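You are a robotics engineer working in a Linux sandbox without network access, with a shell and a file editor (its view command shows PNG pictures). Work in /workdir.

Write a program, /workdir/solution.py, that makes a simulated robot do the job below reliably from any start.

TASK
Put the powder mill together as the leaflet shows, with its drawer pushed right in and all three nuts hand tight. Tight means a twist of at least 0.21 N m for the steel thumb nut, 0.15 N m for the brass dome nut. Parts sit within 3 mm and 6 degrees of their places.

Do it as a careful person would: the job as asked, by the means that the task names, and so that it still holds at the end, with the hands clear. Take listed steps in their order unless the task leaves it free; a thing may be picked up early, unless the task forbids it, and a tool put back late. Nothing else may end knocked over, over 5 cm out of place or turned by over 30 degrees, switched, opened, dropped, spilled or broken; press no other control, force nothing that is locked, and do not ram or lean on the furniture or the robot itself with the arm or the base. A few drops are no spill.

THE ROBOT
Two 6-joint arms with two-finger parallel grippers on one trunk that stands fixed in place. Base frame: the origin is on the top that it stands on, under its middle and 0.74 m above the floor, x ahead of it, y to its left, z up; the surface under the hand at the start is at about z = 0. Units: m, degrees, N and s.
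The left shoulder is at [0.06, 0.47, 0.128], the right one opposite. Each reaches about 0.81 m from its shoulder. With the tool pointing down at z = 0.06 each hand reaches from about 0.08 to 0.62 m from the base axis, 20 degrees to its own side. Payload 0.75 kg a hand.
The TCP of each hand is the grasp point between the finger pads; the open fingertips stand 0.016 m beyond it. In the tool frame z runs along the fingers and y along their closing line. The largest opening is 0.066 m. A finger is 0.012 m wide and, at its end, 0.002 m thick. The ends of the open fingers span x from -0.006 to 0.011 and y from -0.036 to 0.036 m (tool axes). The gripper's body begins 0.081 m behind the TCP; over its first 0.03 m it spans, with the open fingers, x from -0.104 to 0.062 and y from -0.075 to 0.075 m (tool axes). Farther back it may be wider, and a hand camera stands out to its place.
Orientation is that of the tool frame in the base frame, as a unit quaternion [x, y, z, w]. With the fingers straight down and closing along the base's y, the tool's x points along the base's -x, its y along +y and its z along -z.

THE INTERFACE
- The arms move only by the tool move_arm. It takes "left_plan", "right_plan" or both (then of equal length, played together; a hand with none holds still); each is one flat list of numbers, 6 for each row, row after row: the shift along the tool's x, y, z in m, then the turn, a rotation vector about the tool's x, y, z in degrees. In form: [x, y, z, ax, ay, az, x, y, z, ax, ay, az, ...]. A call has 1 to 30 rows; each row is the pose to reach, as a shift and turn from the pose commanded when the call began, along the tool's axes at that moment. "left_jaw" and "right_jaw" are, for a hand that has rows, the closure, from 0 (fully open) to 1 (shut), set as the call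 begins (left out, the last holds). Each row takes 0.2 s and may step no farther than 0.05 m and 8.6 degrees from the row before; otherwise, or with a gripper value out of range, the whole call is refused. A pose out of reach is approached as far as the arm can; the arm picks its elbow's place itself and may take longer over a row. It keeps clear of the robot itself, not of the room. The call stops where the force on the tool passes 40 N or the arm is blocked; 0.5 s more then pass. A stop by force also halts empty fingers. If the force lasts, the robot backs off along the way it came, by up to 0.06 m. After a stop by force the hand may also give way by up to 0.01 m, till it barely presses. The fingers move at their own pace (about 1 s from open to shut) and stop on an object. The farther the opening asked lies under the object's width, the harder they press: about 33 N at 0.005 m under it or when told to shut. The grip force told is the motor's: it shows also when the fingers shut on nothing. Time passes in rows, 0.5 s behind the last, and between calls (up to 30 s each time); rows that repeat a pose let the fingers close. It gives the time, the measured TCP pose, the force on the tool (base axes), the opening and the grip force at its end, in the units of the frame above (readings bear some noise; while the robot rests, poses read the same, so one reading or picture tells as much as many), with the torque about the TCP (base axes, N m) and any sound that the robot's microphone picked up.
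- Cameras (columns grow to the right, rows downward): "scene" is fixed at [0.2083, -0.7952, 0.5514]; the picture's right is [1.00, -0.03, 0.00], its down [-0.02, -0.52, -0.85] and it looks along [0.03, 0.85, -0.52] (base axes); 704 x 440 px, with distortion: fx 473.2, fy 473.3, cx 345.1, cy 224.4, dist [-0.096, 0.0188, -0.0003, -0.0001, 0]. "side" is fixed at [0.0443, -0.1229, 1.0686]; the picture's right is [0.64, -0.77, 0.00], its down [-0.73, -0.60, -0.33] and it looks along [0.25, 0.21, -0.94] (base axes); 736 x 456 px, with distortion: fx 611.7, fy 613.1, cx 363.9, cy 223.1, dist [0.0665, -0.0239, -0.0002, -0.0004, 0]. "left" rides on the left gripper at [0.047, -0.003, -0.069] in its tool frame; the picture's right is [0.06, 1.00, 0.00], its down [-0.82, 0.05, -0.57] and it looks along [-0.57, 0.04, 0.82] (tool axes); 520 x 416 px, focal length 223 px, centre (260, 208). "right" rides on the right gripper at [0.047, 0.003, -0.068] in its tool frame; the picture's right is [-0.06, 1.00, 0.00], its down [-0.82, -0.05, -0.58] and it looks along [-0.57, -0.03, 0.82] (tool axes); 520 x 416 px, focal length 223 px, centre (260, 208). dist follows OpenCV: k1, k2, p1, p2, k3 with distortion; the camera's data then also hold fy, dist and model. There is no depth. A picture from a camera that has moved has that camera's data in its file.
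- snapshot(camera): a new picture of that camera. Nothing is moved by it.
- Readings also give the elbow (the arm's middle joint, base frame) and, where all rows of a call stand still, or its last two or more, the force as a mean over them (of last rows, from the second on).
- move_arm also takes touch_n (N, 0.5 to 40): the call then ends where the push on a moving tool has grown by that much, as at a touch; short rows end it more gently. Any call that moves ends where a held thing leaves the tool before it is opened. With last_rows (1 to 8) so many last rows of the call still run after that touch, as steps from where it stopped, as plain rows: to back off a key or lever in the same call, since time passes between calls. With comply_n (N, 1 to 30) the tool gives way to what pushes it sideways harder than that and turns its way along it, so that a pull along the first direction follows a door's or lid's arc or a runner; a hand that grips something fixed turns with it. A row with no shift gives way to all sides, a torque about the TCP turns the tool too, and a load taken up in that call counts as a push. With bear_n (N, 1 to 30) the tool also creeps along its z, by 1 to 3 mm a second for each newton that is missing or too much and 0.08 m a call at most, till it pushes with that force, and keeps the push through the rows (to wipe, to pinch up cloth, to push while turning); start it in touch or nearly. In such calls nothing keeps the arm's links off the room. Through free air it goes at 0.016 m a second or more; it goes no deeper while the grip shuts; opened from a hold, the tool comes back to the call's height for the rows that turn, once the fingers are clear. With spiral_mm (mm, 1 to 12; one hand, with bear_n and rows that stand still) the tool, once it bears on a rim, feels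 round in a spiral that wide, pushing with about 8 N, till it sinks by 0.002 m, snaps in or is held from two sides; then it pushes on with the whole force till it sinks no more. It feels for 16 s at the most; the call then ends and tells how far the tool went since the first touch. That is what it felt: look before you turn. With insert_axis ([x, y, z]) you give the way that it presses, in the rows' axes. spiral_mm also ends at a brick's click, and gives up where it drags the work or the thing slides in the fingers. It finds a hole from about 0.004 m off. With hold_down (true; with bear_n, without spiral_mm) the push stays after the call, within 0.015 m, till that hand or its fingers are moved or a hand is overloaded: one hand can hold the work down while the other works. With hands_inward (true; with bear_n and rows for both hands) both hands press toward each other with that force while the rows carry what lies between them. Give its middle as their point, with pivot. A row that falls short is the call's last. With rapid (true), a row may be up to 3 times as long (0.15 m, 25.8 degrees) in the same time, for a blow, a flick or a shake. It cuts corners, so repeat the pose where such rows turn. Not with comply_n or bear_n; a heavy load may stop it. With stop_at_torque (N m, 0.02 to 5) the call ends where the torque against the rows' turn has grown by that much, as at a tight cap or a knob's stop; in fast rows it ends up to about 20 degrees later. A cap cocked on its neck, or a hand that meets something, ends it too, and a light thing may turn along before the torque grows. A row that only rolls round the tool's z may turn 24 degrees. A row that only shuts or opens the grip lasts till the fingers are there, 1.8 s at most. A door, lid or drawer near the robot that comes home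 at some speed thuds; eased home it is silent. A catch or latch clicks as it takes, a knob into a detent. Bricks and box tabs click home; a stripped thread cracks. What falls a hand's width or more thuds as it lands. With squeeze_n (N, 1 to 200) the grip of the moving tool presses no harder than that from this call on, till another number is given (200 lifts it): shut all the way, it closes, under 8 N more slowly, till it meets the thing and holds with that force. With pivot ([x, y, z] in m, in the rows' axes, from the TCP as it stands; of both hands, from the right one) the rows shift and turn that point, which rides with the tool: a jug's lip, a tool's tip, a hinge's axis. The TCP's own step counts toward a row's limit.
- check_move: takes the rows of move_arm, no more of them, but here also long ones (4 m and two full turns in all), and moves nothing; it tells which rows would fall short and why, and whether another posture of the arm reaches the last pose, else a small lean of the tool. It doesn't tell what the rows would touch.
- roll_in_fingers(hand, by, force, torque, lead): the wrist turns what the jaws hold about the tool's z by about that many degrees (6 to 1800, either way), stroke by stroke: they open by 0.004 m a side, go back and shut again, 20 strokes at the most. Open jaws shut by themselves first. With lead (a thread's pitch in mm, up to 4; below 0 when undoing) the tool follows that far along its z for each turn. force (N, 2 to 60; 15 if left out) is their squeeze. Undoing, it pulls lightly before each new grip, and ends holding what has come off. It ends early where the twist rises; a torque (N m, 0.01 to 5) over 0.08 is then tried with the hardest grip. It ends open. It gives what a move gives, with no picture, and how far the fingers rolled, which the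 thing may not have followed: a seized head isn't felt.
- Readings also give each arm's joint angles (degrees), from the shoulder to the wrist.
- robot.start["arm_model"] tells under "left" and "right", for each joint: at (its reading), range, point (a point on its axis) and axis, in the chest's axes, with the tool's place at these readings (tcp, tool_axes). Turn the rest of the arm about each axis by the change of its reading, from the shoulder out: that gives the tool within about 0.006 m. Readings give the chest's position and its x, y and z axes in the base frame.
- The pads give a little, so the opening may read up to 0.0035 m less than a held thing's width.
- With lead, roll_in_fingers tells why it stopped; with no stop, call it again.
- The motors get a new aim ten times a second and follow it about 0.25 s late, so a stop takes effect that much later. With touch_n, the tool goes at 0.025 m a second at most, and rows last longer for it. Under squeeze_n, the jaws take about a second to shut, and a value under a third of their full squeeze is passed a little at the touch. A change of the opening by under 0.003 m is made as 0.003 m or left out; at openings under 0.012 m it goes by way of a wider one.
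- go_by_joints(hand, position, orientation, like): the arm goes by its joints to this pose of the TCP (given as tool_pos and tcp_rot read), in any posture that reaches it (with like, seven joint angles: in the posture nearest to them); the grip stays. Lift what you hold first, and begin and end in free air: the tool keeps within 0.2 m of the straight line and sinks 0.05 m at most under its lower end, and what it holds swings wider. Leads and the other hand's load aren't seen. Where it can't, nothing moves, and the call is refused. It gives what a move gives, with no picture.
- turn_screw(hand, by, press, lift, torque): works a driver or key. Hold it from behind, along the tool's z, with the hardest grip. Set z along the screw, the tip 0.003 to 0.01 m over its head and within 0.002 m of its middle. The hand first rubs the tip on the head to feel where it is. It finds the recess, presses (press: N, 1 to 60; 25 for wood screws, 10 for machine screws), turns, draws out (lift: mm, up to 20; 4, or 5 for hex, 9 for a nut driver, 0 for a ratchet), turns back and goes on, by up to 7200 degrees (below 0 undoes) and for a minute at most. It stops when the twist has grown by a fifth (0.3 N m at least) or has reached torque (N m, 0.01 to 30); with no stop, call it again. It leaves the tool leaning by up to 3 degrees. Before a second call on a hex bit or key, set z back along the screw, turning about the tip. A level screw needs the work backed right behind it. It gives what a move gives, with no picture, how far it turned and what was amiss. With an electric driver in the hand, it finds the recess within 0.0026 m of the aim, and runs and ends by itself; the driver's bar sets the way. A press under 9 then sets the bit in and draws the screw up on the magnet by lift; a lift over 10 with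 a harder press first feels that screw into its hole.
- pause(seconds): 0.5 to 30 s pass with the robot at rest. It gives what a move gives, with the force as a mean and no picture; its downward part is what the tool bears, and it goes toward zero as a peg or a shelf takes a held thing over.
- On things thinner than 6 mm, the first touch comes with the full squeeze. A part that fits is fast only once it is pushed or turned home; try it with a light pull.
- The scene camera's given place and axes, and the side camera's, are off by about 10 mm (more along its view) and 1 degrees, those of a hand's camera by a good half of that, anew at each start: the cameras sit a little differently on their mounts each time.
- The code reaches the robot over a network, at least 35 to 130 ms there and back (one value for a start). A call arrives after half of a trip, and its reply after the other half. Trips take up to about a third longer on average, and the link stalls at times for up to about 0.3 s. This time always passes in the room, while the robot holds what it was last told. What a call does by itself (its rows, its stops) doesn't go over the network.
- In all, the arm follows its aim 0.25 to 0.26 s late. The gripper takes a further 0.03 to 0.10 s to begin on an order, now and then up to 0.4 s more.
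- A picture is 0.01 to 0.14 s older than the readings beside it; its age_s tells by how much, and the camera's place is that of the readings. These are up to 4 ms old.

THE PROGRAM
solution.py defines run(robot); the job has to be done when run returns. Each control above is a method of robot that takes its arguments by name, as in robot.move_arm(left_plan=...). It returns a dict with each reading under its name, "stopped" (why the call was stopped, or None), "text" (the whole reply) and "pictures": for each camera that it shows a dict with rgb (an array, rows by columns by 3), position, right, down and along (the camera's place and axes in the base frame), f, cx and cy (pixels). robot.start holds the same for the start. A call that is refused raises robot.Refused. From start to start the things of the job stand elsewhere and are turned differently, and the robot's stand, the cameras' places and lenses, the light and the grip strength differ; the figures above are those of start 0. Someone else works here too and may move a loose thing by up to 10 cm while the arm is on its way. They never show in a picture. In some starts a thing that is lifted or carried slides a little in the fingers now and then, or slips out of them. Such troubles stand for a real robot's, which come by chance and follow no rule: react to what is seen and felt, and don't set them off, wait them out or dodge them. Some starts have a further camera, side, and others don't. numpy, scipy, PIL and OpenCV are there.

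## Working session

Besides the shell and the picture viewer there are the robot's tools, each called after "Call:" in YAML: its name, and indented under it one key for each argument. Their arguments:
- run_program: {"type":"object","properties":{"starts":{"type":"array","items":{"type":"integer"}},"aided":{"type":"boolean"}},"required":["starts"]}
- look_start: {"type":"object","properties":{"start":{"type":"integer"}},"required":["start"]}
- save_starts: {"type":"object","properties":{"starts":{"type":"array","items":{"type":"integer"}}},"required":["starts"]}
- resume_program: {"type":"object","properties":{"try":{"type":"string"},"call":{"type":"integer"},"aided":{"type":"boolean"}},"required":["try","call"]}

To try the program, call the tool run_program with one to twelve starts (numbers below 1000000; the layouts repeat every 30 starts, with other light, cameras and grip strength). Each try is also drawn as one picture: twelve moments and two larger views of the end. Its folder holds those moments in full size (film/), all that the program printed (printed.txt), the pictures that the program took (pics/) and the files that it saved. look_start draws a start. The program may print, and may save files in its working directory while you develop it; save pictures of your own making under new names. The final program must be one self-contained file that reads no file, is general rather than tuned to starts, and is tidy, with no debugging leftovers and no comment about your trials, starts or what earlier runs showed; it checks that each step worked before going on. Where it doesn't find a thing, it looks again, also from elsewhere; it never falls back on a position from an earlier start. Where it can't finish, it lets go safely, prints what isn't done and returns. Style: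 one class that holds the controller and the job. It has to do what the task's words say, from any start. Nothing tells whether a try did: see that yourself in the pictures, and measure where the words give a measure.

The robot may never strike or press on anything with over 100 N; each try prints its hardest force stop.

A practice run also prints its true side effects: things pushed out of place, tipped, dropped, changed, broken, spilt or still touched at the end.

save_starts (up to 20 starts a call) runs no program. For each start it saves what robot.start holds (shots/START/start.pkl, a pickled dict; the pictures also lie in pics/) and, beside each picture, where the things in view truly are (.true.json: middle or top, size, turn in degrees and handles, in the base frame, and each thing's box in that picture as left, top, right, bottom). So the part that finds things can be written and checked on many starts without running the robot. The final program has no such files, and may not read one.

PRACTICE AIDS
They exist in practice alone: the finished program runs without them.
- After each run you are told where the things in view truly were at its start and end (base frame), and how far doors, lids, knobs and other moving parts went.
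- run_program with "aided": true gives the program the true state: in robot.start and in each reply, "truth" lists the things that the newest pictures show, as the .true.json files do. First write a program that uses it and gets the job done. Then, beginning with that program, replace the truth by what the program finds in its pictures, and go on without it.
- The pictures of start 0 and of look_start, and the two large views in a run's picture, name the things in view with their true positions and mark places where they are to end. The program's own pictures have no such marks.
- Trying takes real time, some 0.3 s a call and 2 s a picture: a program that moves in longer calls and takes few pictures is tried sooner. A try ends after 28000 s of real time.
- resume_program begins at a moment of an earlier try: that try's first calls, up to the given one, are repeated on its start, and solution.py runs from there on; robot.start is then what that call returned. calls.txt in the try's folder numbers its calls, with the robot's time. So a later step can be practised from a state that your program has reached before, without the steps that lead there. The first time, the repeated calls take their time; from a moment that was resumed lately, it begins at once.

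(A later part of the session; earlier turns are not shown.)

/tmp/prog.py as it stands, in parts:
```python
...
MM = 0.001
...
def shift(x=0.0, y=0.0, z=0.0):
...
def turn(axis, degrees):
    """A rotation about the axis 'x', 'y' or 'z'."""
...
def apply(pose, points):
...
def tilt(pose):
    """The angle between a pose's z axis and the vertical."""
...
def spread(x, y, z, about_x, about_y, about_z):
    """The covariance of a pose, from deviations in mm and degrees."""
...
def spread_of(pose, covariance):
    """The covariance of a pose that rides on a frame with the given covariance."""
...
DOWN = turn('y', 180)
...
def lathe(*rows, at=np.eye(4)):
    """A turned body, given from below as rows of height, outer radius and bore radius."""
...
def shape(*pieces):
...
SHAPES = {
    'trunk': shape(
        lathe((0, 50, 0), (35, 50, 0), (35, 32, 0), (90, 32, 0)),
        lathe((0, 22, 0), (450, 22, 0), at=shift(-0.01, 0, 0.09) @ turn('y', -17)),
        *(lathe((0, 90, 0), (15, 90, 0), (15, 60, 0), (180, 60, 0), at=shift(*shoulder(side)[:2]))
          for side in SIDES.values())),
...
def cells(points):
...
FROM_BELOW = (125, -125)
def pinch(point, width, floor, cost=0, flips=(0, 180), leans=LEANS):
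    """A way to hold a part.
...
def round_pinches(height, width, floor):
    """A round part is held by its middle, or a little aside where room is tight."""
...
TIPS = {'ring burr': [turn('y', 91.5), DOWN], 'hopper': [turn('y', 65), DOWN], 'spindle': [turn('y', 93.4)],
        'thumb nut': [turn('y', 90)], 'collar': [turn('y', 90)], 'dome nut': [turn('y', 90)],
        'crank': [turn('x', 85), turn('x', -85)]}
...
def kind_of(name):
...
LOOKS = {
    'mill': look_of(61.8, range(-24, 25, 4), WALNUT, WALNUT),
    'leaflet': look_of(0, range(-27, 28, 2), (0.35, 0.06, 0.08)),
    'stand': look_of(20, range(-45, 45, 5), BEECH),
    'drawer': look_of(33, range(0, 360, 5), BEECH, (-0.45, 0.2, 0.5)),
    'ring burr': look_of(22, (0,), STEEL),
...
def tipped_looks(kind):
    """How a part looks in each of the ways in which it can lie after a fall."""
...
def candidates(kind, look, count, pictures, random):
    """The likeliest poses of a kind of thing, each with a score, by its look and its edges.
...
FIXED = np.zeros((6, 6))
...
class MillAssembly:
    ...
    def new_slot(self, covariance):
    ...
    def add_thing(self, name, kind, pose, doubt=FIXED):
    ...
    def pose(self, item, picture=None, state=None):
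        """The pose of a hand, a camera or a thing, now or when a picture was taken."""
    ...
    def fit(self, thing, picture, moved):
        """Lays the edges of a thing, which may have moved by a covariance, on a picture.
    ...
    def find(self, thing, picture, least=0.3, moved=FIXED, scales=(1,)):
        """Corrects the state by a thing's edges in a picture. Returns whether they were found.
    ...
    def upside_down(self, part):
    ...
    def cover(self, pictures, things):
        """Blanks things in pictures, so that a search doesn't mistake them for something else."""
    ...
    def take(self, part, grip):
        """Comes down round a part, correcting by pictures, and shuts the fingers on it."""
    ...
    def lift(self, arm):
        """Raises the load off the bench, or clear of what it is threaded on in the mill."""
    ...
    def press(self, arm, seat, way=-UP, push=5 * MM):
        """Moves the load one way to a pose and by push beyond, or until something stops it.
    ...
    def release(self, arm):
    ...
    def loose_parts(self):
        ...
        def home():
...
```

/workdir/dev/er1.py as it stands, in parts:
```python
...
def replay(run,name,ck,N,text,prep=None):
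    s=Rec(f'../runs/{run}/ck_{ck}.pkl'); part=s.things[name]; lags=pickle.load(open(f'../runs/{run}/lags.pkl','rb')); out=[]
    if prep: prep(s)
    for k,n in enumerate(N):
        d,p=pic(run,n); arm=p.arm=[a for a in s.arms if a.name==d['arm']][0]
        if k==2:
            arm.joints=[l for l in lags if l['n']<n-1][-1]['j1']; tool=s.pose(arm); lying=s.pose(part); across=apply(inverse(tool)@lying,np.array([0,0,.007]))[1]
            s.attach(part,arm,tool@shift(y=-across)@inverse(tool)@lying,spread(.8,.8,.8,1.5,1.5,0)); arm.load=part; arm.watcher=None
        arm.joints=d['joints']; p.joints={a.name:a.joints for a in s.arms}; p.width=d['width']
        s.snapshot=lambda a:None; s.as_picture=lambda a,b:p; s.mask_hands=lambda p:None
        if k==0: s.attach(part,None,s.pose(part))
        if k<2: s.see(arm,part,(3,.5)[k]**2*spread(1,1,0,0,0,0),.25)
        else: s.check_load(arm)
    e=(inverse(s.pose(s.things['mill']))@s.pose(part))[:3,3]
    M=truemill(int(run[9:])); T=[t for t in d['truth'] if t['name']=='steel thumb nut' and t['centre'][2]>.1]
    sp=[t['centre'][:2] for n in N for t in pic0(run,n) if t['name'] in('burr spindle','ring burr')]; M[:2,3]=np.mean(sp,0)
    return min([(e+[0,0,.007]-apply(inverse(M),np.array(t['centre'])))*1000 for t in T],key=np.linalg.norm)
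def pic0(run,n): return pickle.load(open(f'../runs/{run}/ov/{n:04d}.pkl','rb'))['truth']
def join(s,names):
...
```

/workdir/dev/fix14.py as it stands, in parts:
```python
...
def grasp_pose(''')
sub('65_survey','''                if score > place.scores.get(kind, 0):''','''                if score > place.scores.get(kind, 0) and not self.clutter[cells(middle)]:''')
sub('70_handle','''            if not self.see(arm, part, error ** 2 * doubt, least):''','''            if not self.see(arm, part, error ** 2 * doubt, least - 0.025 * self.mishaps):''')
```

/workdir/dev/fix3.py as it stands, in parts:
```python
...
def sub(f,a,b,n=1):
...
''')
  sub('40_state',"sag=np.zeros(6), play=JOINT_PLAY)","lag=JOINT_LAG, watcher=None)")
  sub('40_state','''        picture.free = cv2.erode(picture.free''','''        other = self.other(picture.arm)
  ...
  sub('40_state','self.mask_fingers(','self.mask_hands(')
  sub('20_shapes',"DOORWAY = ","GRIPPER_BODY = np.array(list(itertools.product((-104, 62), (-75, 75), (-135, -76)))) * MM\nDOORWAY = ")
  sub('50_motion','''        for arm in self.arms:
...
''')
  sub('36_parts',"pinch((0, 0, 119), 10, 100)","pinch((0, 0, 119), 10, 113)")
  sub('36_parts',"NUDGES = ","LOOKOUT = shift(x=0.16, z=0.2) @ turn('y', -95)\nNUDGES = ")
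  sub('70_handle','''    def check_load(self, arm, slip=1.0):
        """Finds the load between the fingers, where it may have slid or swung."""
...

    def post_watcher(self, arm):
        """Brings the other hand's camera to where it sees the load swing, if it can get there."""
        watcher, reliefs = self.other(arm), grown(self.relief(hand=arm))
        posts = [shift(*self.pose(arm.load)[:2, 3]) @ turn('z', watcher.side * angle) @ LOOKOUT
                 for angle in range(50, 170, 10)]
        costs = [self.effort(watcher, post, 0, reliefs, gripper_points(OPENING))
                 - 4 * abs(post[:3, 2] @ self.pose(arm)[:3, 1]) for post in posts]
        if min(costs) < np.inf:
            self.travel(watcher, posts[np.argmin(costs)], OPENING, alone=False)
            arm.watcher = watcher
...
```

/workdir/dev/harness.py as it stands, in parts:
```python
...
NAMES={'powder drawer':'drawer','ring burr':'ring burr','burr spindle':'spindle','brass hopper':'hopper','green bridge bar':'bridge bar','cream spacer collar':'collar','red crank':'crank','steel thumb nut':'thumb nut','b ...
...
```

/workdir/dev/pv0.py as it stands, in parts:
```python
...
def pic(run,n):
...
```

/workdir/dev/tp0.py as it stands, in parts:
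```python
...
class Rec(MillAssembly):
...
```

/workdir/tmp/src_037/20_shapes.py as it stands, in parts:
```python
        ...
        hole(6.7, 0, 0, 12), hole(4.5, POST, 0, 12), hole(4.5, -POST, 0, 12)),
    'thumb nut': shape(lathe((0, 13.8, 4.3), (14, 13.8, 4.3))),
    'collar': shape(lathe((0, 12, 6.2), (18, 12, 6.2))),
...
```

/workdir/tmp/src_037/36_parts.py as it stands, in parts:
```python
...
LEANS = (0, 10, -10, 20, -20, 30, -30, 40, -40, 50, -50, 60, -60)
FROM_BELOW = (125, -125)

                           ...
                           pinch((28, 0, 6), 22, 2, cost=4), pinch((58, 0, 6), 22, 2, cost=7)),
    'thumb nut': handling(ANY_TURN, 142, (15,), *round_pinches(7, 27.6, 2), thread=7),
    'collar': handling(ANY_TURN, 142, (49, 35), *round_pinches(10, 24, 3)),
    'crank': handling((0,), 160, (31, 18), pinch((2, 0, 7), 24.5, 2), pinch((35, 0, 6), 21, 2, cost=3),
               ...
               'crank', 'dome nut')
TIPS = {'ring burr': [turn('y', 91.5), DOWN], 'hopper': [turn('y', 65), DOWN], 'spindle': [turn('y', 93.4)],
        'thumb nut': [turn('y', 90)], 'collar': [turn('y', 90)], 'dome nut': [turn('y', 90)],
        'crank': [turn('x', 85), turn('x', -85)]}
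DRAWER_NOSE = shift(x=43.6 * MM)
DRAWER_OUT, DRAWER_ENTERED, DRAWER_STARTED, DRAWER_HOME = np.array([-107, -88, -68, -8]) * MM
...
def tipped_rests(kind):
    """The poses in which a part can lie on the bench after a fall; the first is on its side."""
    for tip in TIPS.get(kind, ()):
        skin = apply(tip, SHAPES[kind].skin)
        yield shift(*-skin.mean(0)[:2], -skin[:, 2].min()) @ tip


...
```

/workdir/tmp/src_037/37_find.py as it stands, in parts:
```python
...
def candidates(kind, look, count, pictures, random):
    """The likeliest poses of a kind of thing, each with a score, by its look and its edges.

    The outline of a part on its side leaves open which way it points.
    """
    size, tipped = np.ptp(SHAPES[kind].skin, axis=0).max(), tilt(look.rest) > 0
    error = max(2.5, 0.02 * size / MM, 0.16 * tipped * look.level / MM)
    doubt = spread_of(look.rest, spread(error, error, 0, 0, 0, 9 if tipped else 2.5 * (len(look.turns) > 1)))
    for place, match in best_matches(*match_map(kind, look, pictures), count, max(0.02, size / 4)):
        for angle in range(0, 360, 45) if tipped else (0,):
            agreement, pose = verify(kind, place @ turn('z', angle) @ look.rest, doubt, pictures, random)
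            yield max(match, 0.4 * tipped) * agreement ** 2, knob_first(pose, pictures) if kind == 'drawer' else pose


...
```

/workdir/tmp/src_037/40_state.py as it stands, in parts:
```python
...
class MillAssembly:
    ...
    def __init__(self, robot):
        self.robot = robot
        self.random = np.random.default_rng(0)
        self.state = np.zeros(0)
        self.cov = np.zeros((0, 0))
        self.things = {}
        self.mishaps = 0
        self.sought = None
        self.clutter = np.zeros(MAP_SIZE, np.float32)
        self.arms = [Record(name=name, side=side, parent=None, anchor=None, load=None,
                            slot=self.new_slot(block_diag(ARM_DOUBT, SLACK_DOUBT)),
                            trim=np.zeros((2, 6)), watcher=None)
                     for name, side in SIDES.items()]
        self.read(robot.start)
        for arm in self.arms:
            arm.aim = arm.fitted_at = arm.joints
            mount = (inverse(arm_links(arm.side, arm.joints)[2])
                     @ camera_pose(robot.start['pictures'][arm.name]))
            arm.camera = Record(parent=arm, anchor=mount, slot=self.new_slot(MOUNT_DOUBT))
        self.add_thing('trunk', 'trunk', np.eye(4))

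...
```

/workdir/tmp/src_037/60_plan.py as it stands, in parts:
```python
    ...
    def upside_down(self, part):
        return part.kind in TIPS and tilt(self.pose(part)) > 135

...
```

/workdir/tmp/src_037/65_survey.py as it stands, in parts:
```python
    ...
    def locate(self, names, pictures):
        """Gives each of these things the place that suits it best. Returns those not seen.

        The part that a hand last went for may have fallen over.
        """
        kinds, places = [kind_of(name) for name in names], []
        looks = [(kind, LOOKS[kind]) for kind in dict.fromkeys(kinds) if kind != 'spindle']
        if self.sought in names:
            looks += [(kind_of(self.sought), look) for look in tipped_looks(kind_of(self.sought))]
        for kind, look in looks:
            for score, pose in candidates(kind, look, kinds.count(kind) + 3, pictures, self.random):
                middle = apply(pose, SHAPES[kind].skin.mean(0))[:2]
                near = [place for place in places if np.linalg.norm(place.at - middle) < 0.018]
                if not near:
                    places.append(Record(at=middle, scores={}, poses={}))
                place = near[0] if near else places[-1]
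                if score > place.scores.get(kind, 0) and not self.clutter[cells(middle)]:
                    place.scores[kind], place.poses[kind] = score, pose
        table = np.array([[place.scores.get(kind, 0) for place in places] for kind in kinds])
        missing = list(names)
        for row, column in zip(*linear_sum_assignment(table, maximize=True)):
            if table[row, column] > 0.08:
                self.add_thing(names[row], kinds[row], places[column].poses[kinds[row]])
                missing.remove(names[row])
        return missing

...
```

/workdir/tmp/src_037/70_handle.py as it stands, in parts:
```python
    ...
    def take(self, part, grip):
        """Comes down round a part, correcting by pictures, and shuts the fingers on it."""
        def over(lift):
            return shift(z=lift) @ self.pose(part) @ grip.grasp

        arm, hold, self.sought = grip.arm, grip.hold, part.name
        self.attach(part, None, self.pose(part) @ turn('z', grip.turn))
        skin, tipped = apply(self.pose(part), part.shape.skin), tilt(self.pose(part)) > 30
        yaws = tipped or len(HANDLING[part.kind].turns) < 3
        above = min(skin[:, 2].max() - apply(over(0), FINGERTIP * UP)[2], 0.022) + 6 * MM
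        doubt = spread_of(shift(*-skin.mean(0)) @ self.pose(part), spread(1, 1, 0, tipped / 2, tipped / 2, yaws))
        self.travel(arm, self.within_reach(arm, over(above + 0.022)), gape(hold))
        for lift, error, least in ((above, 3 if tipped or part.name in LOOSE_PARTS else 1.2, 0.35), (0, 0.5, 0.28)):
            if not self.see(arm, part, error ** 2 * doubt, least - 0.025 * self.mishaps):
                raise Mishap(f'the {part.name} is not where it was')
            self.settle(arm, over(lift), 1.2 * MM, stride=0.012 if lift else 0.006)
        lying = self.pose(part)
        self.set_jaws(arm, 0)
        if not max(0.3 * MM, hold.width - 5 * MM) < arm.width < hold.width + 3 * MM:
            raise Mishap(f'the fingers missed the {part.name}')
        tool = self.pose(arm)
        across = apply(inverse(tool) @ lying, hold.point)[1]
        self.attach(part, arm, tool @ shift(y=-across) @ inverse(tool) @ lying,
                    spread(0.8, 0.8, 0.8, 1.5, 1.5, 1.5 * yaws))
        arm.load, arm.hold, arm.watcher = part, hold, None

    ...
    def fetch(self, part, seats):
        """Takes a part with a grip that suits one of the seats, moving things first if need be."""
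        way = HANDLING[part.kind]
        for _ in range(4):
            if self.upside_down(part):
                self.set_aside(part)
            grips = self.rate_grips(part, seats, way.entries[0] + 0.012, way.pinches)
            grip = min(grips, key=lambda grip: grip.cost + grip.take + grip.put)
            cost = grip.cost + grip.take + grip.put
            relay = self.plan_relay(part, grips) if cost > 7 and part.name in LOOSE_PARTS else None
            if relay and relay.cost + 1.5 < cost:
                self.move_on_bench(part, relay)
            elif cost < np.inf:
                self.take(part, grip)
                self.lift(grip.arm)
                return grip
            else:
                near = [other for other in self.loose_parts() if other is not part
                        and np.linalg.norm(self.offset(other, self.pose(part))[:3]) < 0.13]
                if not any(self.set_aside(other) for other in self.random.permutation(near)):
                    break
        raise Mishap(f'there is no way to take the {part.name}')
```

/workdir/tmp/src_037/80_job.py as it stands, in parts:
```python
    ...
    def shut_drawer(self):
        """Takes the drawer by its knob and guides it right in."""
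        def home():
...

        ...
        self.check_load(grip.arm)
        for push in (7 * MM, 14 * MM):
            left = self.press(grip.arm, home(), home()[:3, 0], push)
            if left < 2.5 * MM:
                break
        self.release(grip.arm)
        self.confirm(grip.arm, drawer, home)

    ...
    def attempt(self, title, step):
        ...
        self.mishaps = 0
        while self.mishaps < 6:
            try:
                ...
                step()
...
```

```bash
cd /workdir/dev; cat > fix16.py <<'EOF'
from fix3 import sub
sub('20_shapes',"shape(lathe((0, 13.8, 4.3), (14, 13.8, 4.3)))","shape(lathe((0, 5.3, 5.2), (4.2, 13.8, 4.3), (14, 13.8, 4.3)))")
sub('36_parts',"FROM_BELOW = (125, -125)","FROM_BELOW = (125, -125, 140, -140)")
sub('36_parts',"*round_pinches(7, 27.6, 2), thread=7),","*round_pinches(7, 27.6, 2),\n                          pinch((0, 0, 3), 27.6, -99, leans=FROM_BELOW), thread=7),")
sub('36_parts','''TIPS = {'ring burr': [turn('y', 91.5), DOWN], 'hopper': [turn('y', 65), DOWN], 'spindle': [turn('y', 93.4)],
        'thumb nut': [turn('y', 90)], 'collar': [turn('y', 90)], 'dome nut': [turn('y', 90)],
        'crank': [turn('x', 85), turn('x', -85)]}
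''','''TIPS = {'ring burr': (91.5, 180), 'spindle': (93.4, 80, 106), 'hopper': (65, 180, 30, 100, 130),
        'thumb nut': (90,), 'collar': (90,), 'crank': (85, -85), 'dome nut': (90,)}
''')
sub('36_parts','''    """The poses in which a part can lie on the bench after a fall; the first is on its side."""
    for tip in TIPS.get(kind, ()):
        skin = apply(tip, SHAPES[kind].skin)
        yield shift(*-skin.mean(0)[:2], -skin[:, 2].min()) @ tip
''','''    """The poses in which a part can lie after a fall: first on its side, then upturned or propped."""
    for angle in TIPS.get(kind, ()):
        skin = apply(turn('x', angle), SHAPES[kind].skin)
        yield shift(*-skin.mean(0)[:2], -skin[:, 2].min()) @ turn('x', angle)
''')
sub('37_find','''    doubt = spread_of(look.rest, spread(error, error, 0, 0, 0, 9 if tipped else 2.5 * (len(look.turns) > 1)))
''','''    rocking = (2, 4, 4, 9) if tipped else (0, 0, 0, 2.5 * (len(look.turns) > 1))
    doubt = spread_of(look.rest, spread(error, error, *rocking))
''')
sub('70_handle',"tilt(self.pose(part)) > 30\n","tilt(self.pose(part)) > 15\n")
sub('70_handle',"spread(1, 1, 0, tipped / 2, tipped / 2, yaws))","spread(1, 1, tipped / 2, tipped, tipped, yaws))")
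sub('70_handle',"least - 0.025 * self.mishaps","least - 0.025 * min(self.mishaps, 4)")
sub('60_plan',"tilt(self.pose(part)) > 135","tilt(self.pose(part)) > 120")
sub('80_job',"while self.mishaps < 6:","while self.mishaps < 9:")
sub('70_handle','''                self.take(part, grip)
                self.lift(grip.arm)
                return grip
''','''                self.take(part, grip)
                if not (part.kind == 'thumb nut' and part.kind in self.upset and self.shows_underside(grip.arm)):
                    self.lift(grip.arm)
                    return grip
                self.release(grip.arm)
''')
sub('70_handle','''    def post_watcher(''','''    def shows_underside(self, arm):
        """Whether the thumb nut in the fingers is upside down, which can't be told from afar."""
        nut, picture, fits = arm.load, self.look(arm), []
        anchors = nut.anchor, nut.anchor @ shift(z=nut.shape.skin[:, 2].max()) @ DOWN
        for anchor in anchors:
            nut.anchor = anchor
            fits.append(self.fit(nut, picture, FIXED).agreement)
        nut.anchor = anchors[np.argmax(fits)]
        return self.upside_down(nut)

    def post_watcher(''')
sub('40_state',"        self.sought = None\n","        self.sought = None\n        self.upset = set()\n")
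sub('65_survey',"        if self.sought in names:\n","        if self.sought in names:\n            self.upset.add(kind_of(self.sought))\n")
sub('80_job','''        for push in (7 * MM, 14 * MM):
            left = self.press(grip.arm, home(), home()[:3, 0], push)
            if left < 2.5 * MM:
                break
''','''        for push in (7 * MM, 13 * MM):
            if self.press(grip.arm, home(), home()[:3, 0], push) < 5 * MM:
                break
''')
EOF
python fix16.py
cat > tp3.py <<'EOF'
from tp0 import *
import os
for a in sys.argv[1:]:
    run,ck,last,sought=a.split(':'); s=Rec(f'../runs/{run}/ck_{ck}.pkl'); s.sought=sought; s.upset=set(); kind=kind_of(sought)
    N=[k for k in sorted(int(f[:4]) for f in os.listdir(f'../runs/{run}/ov')) if k<int(last)][-12:]; P=[]; T=[]
    for n in N:
        d,p=pic(run,n); p.camera=d['cam']; P.append(p); T+=[(t['centre'],t['yaw'],t['tilt']) for t in d['truth'] if NAMES.get(t['name'])==kind]
    names=[p.name for p in s.loose_parts()]+[sought]; s.cover(P,[t for n,t in s.things.items() if n not in names]); print(a,T[-1:]); t0=time.time(); B=[]
    for look in [LOOKS[kind],*tipped_looks(kind)]:
        C=sorted((c for c in candidates(kind,look,4,P,s.random) if not s.clutter[cells(c[1][:3,3])]),key=lambda c:-c[0])[:2]; B+=C
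        print('  t%3.0f'%tilt(look.rest),' | '.join(f'{c:.2f} {(apply(p,SHAPES[kind].skin.mean(0))*1000).round()} t{tilt(p):.0f}' for c,p in C))
    print('  time',round(time.time()-t0))
    if os.path.exists(f'../runs/{run}/ov/{int(last):04d}.pkl'):
        d,p=pic(run,int(last)); p.arm=Record(camera=Record(parent=None,anchor=d['cam'],slot=s.new_slot(spread(1,1,1.2,.2,.2,.2))))
        part=s.add_thing(sought,kind,max(B,key=lambda c:c[0])[1]); skin=apply(s.pose(part),part.shape.skin); D=spread_of(shift(*-skin.mean(0))@s.pose(part),spread(1,1,.5,1,1,1))
        print('  close',[round(s.fit(part,p,k*D).agreement,2) for k in (9,81)],s.find(part,p,.3,9*D,(1,3)),apply(s.pose(part),part.shape.skin.mean(0))*1000,tilt(s.pose(part)))
EOF
export OMP_NUM_THREADS=1; (python tp3.py 037_start81:06:212:hopper 037_start81:06:273:hopper 035_start78:06:357:hopper 035_start79:06:316:hopper> ../tmp/o2.txt &); python er1.py x; python tp3.py 035_start72:05:368:spindle 035_start74:05m1:$(grep 'checkpoint 05m1' ../runs/035_start74/log.txt | awk '{print $5+1}'):spindle 035_start78:05m1:$(grep 'checkpoint 05m1' ../runs/035_start78/log.txt | awk '{print $5+1}'):spindle; sleep 60; cat ../tmp/o2.txt
```

```text
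x 68 mean [-0.24 -0.31  0.69] sd [0.75 0.7  0.83] 62:462[ 3.2  0.7 -2.7] 87:349[-1.3  0.9  2.9] 47:385[-0.1 -0.7  2.3] 80:298[-1.1 -0.4  2. ] 91:344[-0.4 -1.1  1.9] 63:302[0.7 0.5 1.9]
035_start72:05:368:spindle [([0.373, 0.278, 0.026], -176.0, 94)]
  t  0 0.02 [330.  73.  64.] t0 | 0.01 [ 263. -103.   64.] t0
  t 93 0.11 [481. 554.   8.] t91 | 0.07 [399. -45.   9.] t94
  t 80 0.09 [477. 532.  19.] t78 | 0.08 [395. -45.  20.] t80
  t106 0.08 [229. -36.  24.] t105 | 0.08 [394. -27.  23.] t104
  time 23
035_start74:05m1:205:spindle [([0.287, 0.13, 0.009], -100.0, 94)]
  t  0 0.02 [ 111. -233.   64.] t0 | 0.01 [230. 518.  64.] t0
  t 93 0.14 [302. 129.   8.] t93 | 0.11 [446. 522.   9.] t92
  t 80 0.14 [299. 136.  20.] t81 | 0.12 [439. 515.  19.] t81
  t106 0.10 [388. -80.  24.] t105 | 0.10 [ 388. -158.   24.] t107
  time 27
035_start78:05m1:274:spindle [([0.387, 0.165, 0.009], -32.0, 94)]
  t  0 0.02 [101. 226.  64.] t0 | 0.01 [ 180. -279.   64.] t0
  t 93 0.12 [378. 164.   8.] t94 | 0.08 [ 524. -203.   11.] t93
  t 80 0.13 [374. 167.  20.] t79 | 0.09 [432. 548.  21.] t82
  t106 0.11 [373. 168.  24.] t105 | 0.08 [376. 176.  24.] t105
  time 26
```

```bash
cd /workdir; cat tmp/o2.txt | tail -40; wc -l src/*.py; ps aux | grep python | head
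```

```text
  180 src/10_head.py
  203 src/20_shapes.py
  137 src/30_vision.py
   33 src/35_map.py
  103 src/36_parts.py
  166 src/37_find.py
  209 src/40_state.py
  121 src/50_motion.py
  174 src/60_plan.py
  102 src/65_survey.py
  201 src/70_handle.py
  285 src/80_job.py
 1914 total
agent     8162  0.0  0.0   4320  2628 ?        S    02:03   0:00 grep python
```

```bash
cd /workdir; cat src/10_head.py src/36_parts.py src/40_state.py
```

```text
"""Puts the powder mill together with two arms and their hand cameras.

One Kalman filter holds the errors of both arms, the mounts of their cameras and the pose of
every thing. It is fed by fitting the edges of known shapes to the pictures; the mill, which is
screwed to the bench, serves as the calibration target. Grasps and paths are chosen against a
height map of the bench. Lengths are in metres and angles in degrees; shapes are drawn in mm.
"""
import functools
import itertools
from types import SimpleNamespace as Record

import cv2
import numpy as np
from scipy.linalg import block_diag
from scipy.ndimage import gaussian_filter1d
from scipy.optimize import linear_sum_assignment
from scipy.sparse.csgraph import dijkstra
from scipy.spatial.transform import Rotation

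MM = 0.001
UP = np.array([0, 0, 1])


class Mishap(Exception):
    """A step has gone wrong, and may be tried again."""


# ---------------------------------------------------------------------------- poses

def shift(x=0.0, y=0.0, z=0.0):
    pose = np.eye(4)
    pose[:3, 3] = x, y, z
    return pose


def turn(axis, degrees):
    """A rotation about the axis 'x', 'y' or 'z'."""
    i, j = {'x': (1, 2), 'y': (2, 0), 'z': (0, 1)}[axis]
    pose = np.eye(4)
    pose[i, i] = pose[j, j] = np.cos(np.radians(degrees))
    pose[j, i] = np.sin(np.radians(degrees))
    pose[i, j] = -pose[j, i]
    return pose


def twist(vector):
    """The pose for a shift and a rotation vector."""
    pose = shift(*vector[:3])
    pose[:3, :3] = cv2.Rodrigues(np.radians(vector[3:]))[0]
    return pose


def untwist(pose):
    return np.r_[pose[:3, 3], Rotation.from_matrix(pose[:3, :3]).as_rotvec(degrees=True)]


def inverse(pose):
    return np.linalg.inv(pose)


def apply(pose, points):
    return points @ pose[:3, :3].T + pose[:3, 3]


def heading(pose):
    """The direction of a pose's x axis on the bench."""
    return np.degrees(np.arctan2(pose[1, 0], pose[0, 0]))


def wrapped(degrees):
    return (degrees + 180) % 360 - 180


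def tilt(pose):
    """The angle between a pose's z axis and the vertical."""
    return np.degrees(np.arccos(np.clip(pose[2, 2], -1, 1)))


def gap(a, b):
    """How far apart two poses are, with a turn counted by the arc at 0.1 m."""
    return np.linalg.norm(a[:3, 3] - b[:3, 3]) + 0.07 * np.linalg.norm(a[:3, :3] - b[:3, :3])


def spread(x, y, z, about_x, about_y, about_z):
    """The covariance of a pose, from deviations in mm and degrees."""
    return np.diag([x * MM, y * MM, z * MM, about_x, about_y, about_z]) ** 2


def spread_of(pose, covariance):
    """The covariance of a pose that rides on a frame with the given covariance."""
    back = pose[:3, :3].T
    lever = np.radians(np.cross(np.eye(3), pose[:3, 3]).T)
    carry = np.block([[back, back @ lever], [np.zeros((3, 3)), back]])
    return carry @ covariance @ carry.T


# ---------------------------------------------------------------------------- the arms

SIDES = {'left': 1, 'right': -1}
SHOULDER = np.array([0.06, 0.47, 0.128])
UPPER_ARM = np.array([0.0596, 0.0, 0.3])
FOREARM = 0.3
HAND = 0.1997
JOINT_RANGE = np.array([[-171, 171], [-100, 66], [24, 174], [-170, 170], [-100, 122], [-170, 170]])
JOINT_LAG = np.array([[-0.2, -0.15, -0.44, -0.11, -0.26, -0.16], [0.22, 0.42, 0.31, 0.1, 0.21, 0.26]])
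LAG_PER_REACH = np.array([[0, -5.16, -1.16, 0, 0, 0], [0, -1.39, -0.46, 0, 0, 0]])
EASY_BEND = 34
FINE_JOINTS = np.array([0.1, 1, 0, 1, 1, 0])
OPENING = 0.066
FINGERTIP = 0.016
PAD = shift(x=3 * MM, z=9 * MM)
DOWN = turn('y', 180)


def shoulder(side):
    return SHOULDER * [1, side, 1]


def arm_links(side, joints):
    """The poses of the elbow, the wrist and the TCP."""
    waist, lift, bend, swivel, pitch, roll = joints
    elbow = (shift(*shoulder(side)) @ turn('z', -side * waist) @ turn('y', lift)
             @ shift(*UPPER_ARM) @ turn('y', bend))
    wrist = elbow @ shift(z=FOREARM) @ turn('z', -side * swivel) @ turn('y', pitch)
    return elbow, wrist, wrist @ turn('z', -side * roll) @ shift(z=HAND)


def arm_joints(side, tool):
    """The joint angles for a pose of the TCP; the elbow is straight where that is too far."""
    x, y, z = tool[:3, 3] - HAND * tool[:3, 2] - shoulder(side)
    upper, crook = np.linalg.norm(UPPER_ARM), np.arctan2(UPPER_ARM[0], UPPER_ARM[2])
    cosine = np.clip((x * x + y * y + z * z - upper ** 2 - FOREARM ** 2) / (2 * upper * FOREARM), -1, 1)
    fold = np.arccos(cosine)
    inner = np.arctan2(FOREARM * np.sin(fold), upper + FOREARM * cosine)
    waist, lift, bend = np.degrees(
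        [np.arctan2(y, x), np.arctan2(np.hypot(x, y), z) - inner - crook, fold + crook])
    rest = (turn('z', waist) @ turn('y', lift + bend)).T @ tool
    swivel, roll = np.degrees([np.arctan2(rest[1, 2], rest[0, 2]),
                               np.arctan2(rest[2, 1], -rest[2, 0])])
    return np.array([-side * waist, lift, bend, -side * swivel, tilt(rest), -side * roll])


def in_range(joints, beyond=0):
    return bool(np.all((joints > JOINT_RANGE[:, 0] - beyond) & (joints < JOINT_RANGE[:, 1] + beyond)))


def joint_lag(side, joints):
    """How far the aims lead the joints, as these turn back and forth against friction and weight."""
    wrist = arm_links(side, joints)[1]
    return JOINT_LAG + LAG_PER_REACH * np.linalg.norm(wrist[:2, 3] - shoulder(side)[:2])


def body_room(side, joints):
    """Roughly how far the hand is from where the robot stops it, near the trunk or the arm's foot."""
    hand = apply(arm_links(side, joints)[2], np.array([(0, 30, -30), (0, -30, -30), (-11, 0, -120)]) * MM)
    body = np.array([(0, 0, 0.068), (*shoulder(side)[:2], 0.035)])
    radii = np.add.outer([0.03, 0.03, 0.07], [0.045, 0.114])
    return np.min(np.linalg.norm(hand[:, None] - body, axis=2) - radii)


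def joints_toward(place_of, joints, goal, shares, slack):
    """Joint angles that take place_of(joints) close to a goal nearby, each turning by its share."""
    here = place_of(joints)
    slopes = np.transpose([place_of(joints + step) - here for step in np.diag(shares)])
    return joints + shares * (slopes.T @ inverse(slopes @ slopes.T + np.eye(3) * slack ** 2) @ (goal - here))


def subdivide(side, path, stride, swing):
    """A joint path with no step of the TCP longer than stride or wider than swing."""
    result = [path[0]]
    for start, end in zip(path, path[1:]):
        for count in itertools.count(1):
            piece = np.linspace(start, end, count + 1)
            tools = [arm_links(side, joints)[2] for joints in piece]
            steps = np.array([untwist(inverse(a) @ b) for a, b in zip(tools, tools[1:])])
            if np.all(np.linalg.norm(steps.reshape(-1, 2, 3), axis=2) < [stride, swing]):
                break
        result.extend(piece[1:])
    return result


# ---------------------------------------------------------------------------- the parts

ANY_TURN = range(0, 360, 15)
HEX_TURNS = range(0, 360, 60)
LEANS = (0, 10, -10, 20, -20, 30, -30, 40, -40, 50, -50, 60, -60)
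FROM_BELOW = (125, -125, 140, -140)


def pinch(point, width, floor, cost=0, flips=(0, 180), leans=LEANS):
    """A way to hold a part.

    point lies between the pads, width is the thickness there and floor the least height of the
    fingertips, in mm of the part's frame. cost counts against it in planning; flips and leans
    are the turns of the hand about the vertical and about its closing line that suit it.
    """
    return Record(point=np.array(point) * MM, width=width * MM, floor=floor * MM, cost=cost,
                  flips=flips, leans=leans)


def handling(turns, level, entries, *pinches, thread=0):
    """How a part is put in.

    turns leave it looking the same, and level is the height of its seat in the mill. entries
    are the heights over the seat at which it meets something, and thread is the way that it
    is screwed down, all in mm.
    """
    return Record(turns=turns, level=level * MM, entries=np.array(entries) * MM, pinches=pinches,
                  thread=thread * MM)


def round_pinches(height, width, floor):
    """A round part is held by its middle, or a little aside where room is tight."""
    return pinch((0, 0, height), width, floor), pinch((2.5, 0, height), width, floor + 1, cost=3)


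HANDLING = {
    'drawer': handling((0,), 7.7, (0,), pinch((-20, 0, 24), 55.4, 12),
                       pinch((-34, 0, 24), 55.4, 12, cost=2), pinch((25, 0, 24), 55.4, 12, cost=2)),
    'ring burr': handling(ANY_TURN, 62, (22, 8), *round_pinches(16, 45, 10),
                          pinch((0, 0, 7), 45.6, -99, leans=FROM_BELOW)),
    'spindle': handling(HEX_TURNS, 50, (36, 12), pinch((0, 0, 119), 10, 113),
                        pinch((3, 0, 56), 12, 38, cost=8, leans=LEANS[7:])),
    'hopper': handling(ANY_TURN, 70, (122, 51, 14), pinch((0, 41.4, 46), 4.5, 39),
                       pinch((0, 0, 7), 54, -99, leans=FROM_BELOW)),
    'bridge bar': handling((0, 180), 130, (61, 47, 27), pinch((0, 0, 6), 22, 2),
                           pinch((28, 0, 6), 22, 2, cost=4), pinch((58, 0, 6), 22, 2, cost=7)),
    'thumb nut': handling(ANY_TURN, 142, (15,), *round_pinches(7, 27.6, 2),
                          pinch((0, 0, 3), 27.6, -99, leans=FROM_BELOW), thread=7),
    'collar': handling(ANY_TURN, 142, (49, 35), *round_pinches(10, 24, 3)),
    'crank': handling((0,), 160, (31, 18), pinch((2, 0, 7), 24.5, 2), pinch((35, 0, 6), 21, 2, cost=3),
                      pinch((75.3, 0, 31), 22, 22, cost=5, flips=range(0, 360, 18))),
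    'dome nut': handling(ANY_TURN, 178, (13,), *round_pinches(7, 25, 2), thread=7),
}
KNOB = pinch((-59, 0, 18.8), 17.4, 5, leans=(22, -22, 30, -30))
LOOSE_PARTS = ('drawer', 'ring burr', 'hopper', 'bridge bar', 'thumb nut 1', 'thumb nut 2', 'collar',
               'crank', 'dome nut')
TIPS = {'ring burr': (91.5, 180), 'spindle': (93.4, 80, 106), 'hopper': (65, 180, 30, 100, 130),
        'thumb nut': (90,), 'collar': (90,), 'crank': (85, -85), 'dome nut': (90,)}
DRAWER_NOSE = shift(x=43.6 * MM)
DRAWER_OUT, DRAWER_ENTERED, DRAWER_STARTED, DRAWER_HOME = np.array([-107, -88, -68, -8]) * MM
CRANK_POINTS = 210
CRANK_STOP = shift(x=0.072, z=0.186) @ turn('y', -98)
LOOKOUT = shift(x=0.16, z=0.2) @ turn('y', -95)
NUDGES = [np.eye(4)] * 2 + [turn('z', angle) @ shift(x=radius * MM) @ turn('z', -angle)
                            for radius in (1.3, 2.6) for angle in (0, 180, 60, 240, 120, 300)]
TWISTS = [turn('z', angle) for angle in (0, 0, 6, -6, 12, -12, 18, -18, 24, -24, 30)]
STROKE = 160
FIRM_PUSH = 22

# pads is the height of the grip on a nut, step the turn between two readings of the twist; the
# twists that are aimed at and that are enough leave a margin over what the task asks.
NUTS = {'thumb nut': Record(pads=11.5 * MM, pitch=1.17 * MM, step=5, aim=0.32, enough=0.235),
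        'dome nut': Record(pads=6 * MM, pitch=1.1 * MM, step=7, aim=0.24, enough=0.175)}


def kind_of(name):
    return name.rstrip(' 12')


def tipped_rests(kind):
    """The poses in which a part can lie after a fall: first on its side, then upturned or propped."""
    for angle in TIPS.get(kind, ()):
        skin = apply(turn('x', angle), SHAPES[kind].skin)
        yield shift(*-skin.mean(0)[:2], -skin[:, 2].min()) @ turn('x', angle)


def grasp_pose(hold, flip, lean):
    """The pose of the TCP in a part's frame, with the tool leaning about its closing line."""
    grasp = shift(*hold.point) @ turn('z', flip) @ turn('y', lean) @ DOWN @ inverse(PAD)
    lowest = apply(grasp, finger_hull(0, 1, (0, 20)))[:, 2].min()
    return shift(z=max(0, hold.floor - lowest)) @ grasp


def gape(hold):
    """The opening with which the fingers come down round a part."""
    return min(OPENING, hold.width + 15 * MM)


def ajar(hold):
    """The opening with which the fingers let go."""
    return min(OPENING, hold.width + 9 * MM)


# ---------------------------------------------------------------------------- the job

ARM_DOUBT = block_diag(spread(1.5, 1.5, 2, 0.3, 0.3, 0.3), np.diag([1.5, 1.5, 1.5, 2.5, 2, 1.5]) ** 2)
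SLACK_DOUBT = np.diag([0.1, 0.12, 0.12, 0.2, 0.2, 0.2]) ** 2
MOUNT_DOUBT = spread(5.5, 5.5, 10, 0.5, 0.5, 0.5)
FIT_DOUBT = spread(0.15, 0.15, 0.2, 0.1, 0.1, 0.1)
FIXED = np.zeros((6, 6))
VIEWS = ((0.27, 0.1, 90, 0), (0.37, 0.2, 90, 0), (0.32, 0.3, 0, 8), (0.24, 0.22, -35, 0),
         (0.16, 0.2, 0, 0), (0.28, 0.45, 80, 0))


class MillAssembly:
    """The controller and the job."""

    def __init__(self, robot):
        self.robot = robot
        self.random = np.random.default_rng(0)
        self.state = np.zeros(0)
        self.cov = np.zeros((0, 0))
        self.things = {}
        self.mishaps = 0
        self.sought = None
        self.upset = set()
        self.clutter = np.zeros(MAP_SIZE, np.float32)
        self.arms = [Record(name=name, side=side, parent=None, anchor=None, load=None,
                            slot=self.new_slot(block_diag(ARM_DOUBT, SLACK_DOUBT)),
                            trim=np.zeros((2, 6)), watcher=None)
                     for name, side in SIDES.items()]
        self.read(robot.start)
        for arm in self.arms:
            arm.aim = arm.fitted_at = arm.joints
            mount = (inverse(arm_links(arm.side, arm.joints)[2])
                     @ camera_pose(robot.start['pictures'][arm.name]))
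            arm.camera = Record(parent=arm, anchor=mount, slot=self.new_slot(MOUNT_DOUBT))
        self.add_thing('trunk', 'trunk', np.eye(4))

    # ------------------------------------------------------------------ what is where

    def new_slot(self, covariance):
        start = len(self.state)
        self.state = np.r_[self.state, np.zeros(len(covariance))]
        self.cov = block_diag(self.cov, covariance)
        return np.arange(start, len(self.state))

    def add_thing(self, name, kind, pose, doubt=FIXED):
        thing = self.things.get(name) or Record(name=name, kind=kind, shape=SHAPES[kind],
                                                slot=self.new_slot(FIXED))
        self.things[name] = thing
        self.attach(thing, None, pose, doubt)
        return thing

    def attach(self, thing, parent, pose, doubt=FIXED):
        """Forgets where a thing was: it is now at this pose, and moves with that parent."""
        thing.parent = parent
        thing.anchor = pose if parent is None else inverse(self.pose(parent)) @ pose
        self.state[thing.slot] = 0
        self.cov[thing.slot, :] = self.cov[:, thing.slot] = 0
        self.cov[np.ix_(thing.slot, thing.slot)] = doubt

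    def tool(self, arm, joints, state=None):
        """Where the TCP truly is at these joint readings."""
        base, offset, slack = (self.state if state is None else state)[arm.slot].reshape(3, 6)
        foot = shoulder(arm.side)
        return (shift(*foot) @ twist(base) @ shift(*-foot)
                @ arm_links(arm.side, joints + offset + slack)[2])

    def joints_for(self, arm, tool):
        """The joint readings at which the TCP truly is at this pose."""
        base, offset, slack = self.state[arm.slot].reshape(3, 6)
        foot = shoulder(arm.side)
        return arm_joints(arm.side, shift(*foot) @ inverse(twist(base)) @ shift(*-foot) @ tool) - offset - slack

    def pose(self, item, picture=None, state=None):
        """The pose of a hand, a camera or a thing, now or when a picture was taken."""
        state = self.state if state is None else state
        if item.anchor is None:
            return self.tool(item, picture.joints[item.name] if picture else item.joints, state)
        local = item.anchor @ twist(state[item.slot])
        return local if item.parent is None else self.pose(item.parent, picture, state) @ local

    def in_view(self, thing, picture, state):
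        """A thing's pose in the camera, and how its twist changes with the state."""
        def seen(values):
            return (inverse(self.pose(picture.arm.camera, picture, values))
                    @ self.pose(thing, picture, values))

        pose, slopes = seen(state), np.zeros((6, len(state)))
        back, chains = inverse(pose), [set(), set()]
        for chain, item in zip(chains, (thing, picture.arm.camera)):
            while item is not None:
                chain.update(item.slot)
                item = item.parent
        for k in chains[0] ^ chains[1]:
            nudged = state.copy()
            nudged[k] += 1e-5
            change = (back @ seen(nudged)) / 1e-5
            slopes[:, k] = *change[:3, 3], *np.degrees([change[2, 1], change[0, 2], change[1, 0]])
        return pose, slopes

    def scene(self, picture, without):
        """The shapes and poses, in the camera's frame, of all things but one."""
        to_camera = inverse(self.pose(picture.arm.camera, picture))
        return [(thing.shape, to_camera @ self.pose(thing, picture))
                for thing in self.things.values() if thing is not without]

    def fit(self, thing, picture, moved):
        """Lays the edges of a thing, which may have moved by a covariance, on a picture.

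        Returns the state that this suggests, and how well the edges then agree.
        """
        others, state, cov = self.scene(picture, thing), self.state, self.cov.copy()
        cov[np.ix_(thing.slot, thing.slot)] += moved
        pose, slopes = self.in_view(thing, picture, state)
        points, normals = visible_edges(picture, thing.shape, pose, others)
        if len(points) < 12:
            return Record(agreement=-1)
        guess = pose @ twist(search_pose(picture, pose, slopes @ cov @ slopes.T + FIT_DOUBT,
                                         points, normals, self.random))
        for reach in (3, 2.5, 2, 1.5):
            points, normals = visible_edges(picture, thing.shape, guess, others)
            if len(points) < 12:
                return Record(agreement=-1)
            information, pull = edge_evidence(picture, guess, points, normals, reach)
            pose, slopes = self.in_view(thing, picture, state)
            miss = untwist(inverse(guess) @ pose) + slopes @ (self.state - state)
            link = cov @ slopes.T
            doubt = slopes @ link + FIT_DOUBT
            blend = inverse(np.eye(6) + information @ doubt)
            push = blend @ (pull - information @ miss)
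            state = self.state + link @ push
            guess = guess @ twist(miss + doubt @ push)
        agreement = edge_agreement(picture, picture.field, guess, np.zeros((1, 6)), points, normals)[0]
        surprise = np.sqrt(push @ doubt @ push)
        cov -= link @ blend @ information @ link.T
        return Record(state=state, cov=(cov + cov.T) / 2, agreement=agreement * (surprise < 6))

    def find(self, thing, picture, least=0.3, moved=FIXED, scales=(1,)):
        """Corrects the state by a thing's edges in a picture. Returns whether they were found.

        Each wider scale of how the thing has moved is believed only if it fits clearly better.
        """
        best = None
        for rank, scale in enumerate(scales):
            fit = self.fit(thing, picture, scale ** 2 * moved)
            if fit.agreement - 0.1 * rank > least:
                best, least = fit, fit.agreement - 0.1 * rank
            if least > 0.65:
                break
        if best:
            self.state, self.cov = best.state, best.cov
        return best is not None

    def snapshot(self, arm):
        return self.robot.snapshot(camera=arm.name)['pictures'][arm.name]

    def as_picture(self, arm, shot):
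        picture = develop(shot)
        picture.arm, picture.width = arm, arm.width
        picture.joints = {each.name: each.joints for each in self.arms}
        picture.joints[arm.name] = arm_joints(arm.side, camera_pose(shot) @ inverse(arm.camera.anchor))
        return picture

    def mask_hands(self, picture):
        """Blanks in a picture the fingers beside its camera, and the other hand."""
        camera = picture.arm.camera
        to_camera = inverse(camera.anchor @ twist(self.state[camera.slot]))
        for side in (1, -1):
            root = finger_hull(picture.width, side, (54, 72))
            for hull in (np.vstack([finger_hull(picture.width, side, (0, 72)), [-0.04, side * picture.width / 2, -0.09]]),
                         np.vstack([root, root + [0, 0.1 * side, 0], [-0.04, 0.15 * side, -0.09]])):
                pixels = project(picture, apply(to_camera, hull)).round().astype(np.int32)
                cv2.fillConvexPoly(picture.free, cv2.convexHull(pixels), 0)
        other = self.other(picture.arm)
        to_camera = inverse(self.pose(camera, picture)) @ self.pose(other, picture)
        for hull in [*(finger_hull(other.width, side, (0, 95)) for side in (1, -1)), GRIPPER_BODY]:
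            blank(picture.free, picture, apply(to_camera, hull))
        picture.free = cv2.erode(picture.free, np.ones((5, 5), np.uint8))

    def calibrate_mount(self, picture):
        """Finds the camera's place on the gripper from the fingers in its picture."""
        arm = picture.arm
        fingers = Record(name='fingers', shape=finger_edges(picture.width), parent=arm,
                         anchor=np.eye(4), slot=self.new_slot(FIXED))
        best = max((self.fit(fingers, picture, FIXED) for _ in range(8)), key=lambda fit: fit.agreement)
        if best.agreement < 0.55:
            raise Mishap(f'the {arm.name} fingers are not seen')
        self.state, self.cov = best.state, best.cov

    def age_slack(self, picture):
        """What was learnt of the slack in the joints fades as the arm moves on."""
        arm = picture.arm
        kept = np.exp(-np.abs(picture.joints[arm.name] - arm.fitted_at).sum() / 80 - 0.02)
        arm.fitted_at, slot = picture.joints[arm.name], arm.slot[12:]
        self.state[slot] *= kept
        self.cov[slot, :] *= kept
        self.cov[:, slot] *= kept
        self.cov[np.ix_(slot, slot)] += (1 - kept ** 2) * SLACK_DOUBT

    def look(self, arm):
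        """A new picture from a hand's camera, already used to locate that hand by the mill."""
        picture = self.as_picture(arm, self.snapshot(arm))
        self.mask_hands(picture)
        self.age_slack(picture)
        if 'mill' in self.things:
            self.find(self.things['mill'], picture)
        picture.camera = self.pose(arm.camera, picture)
        return picture
```

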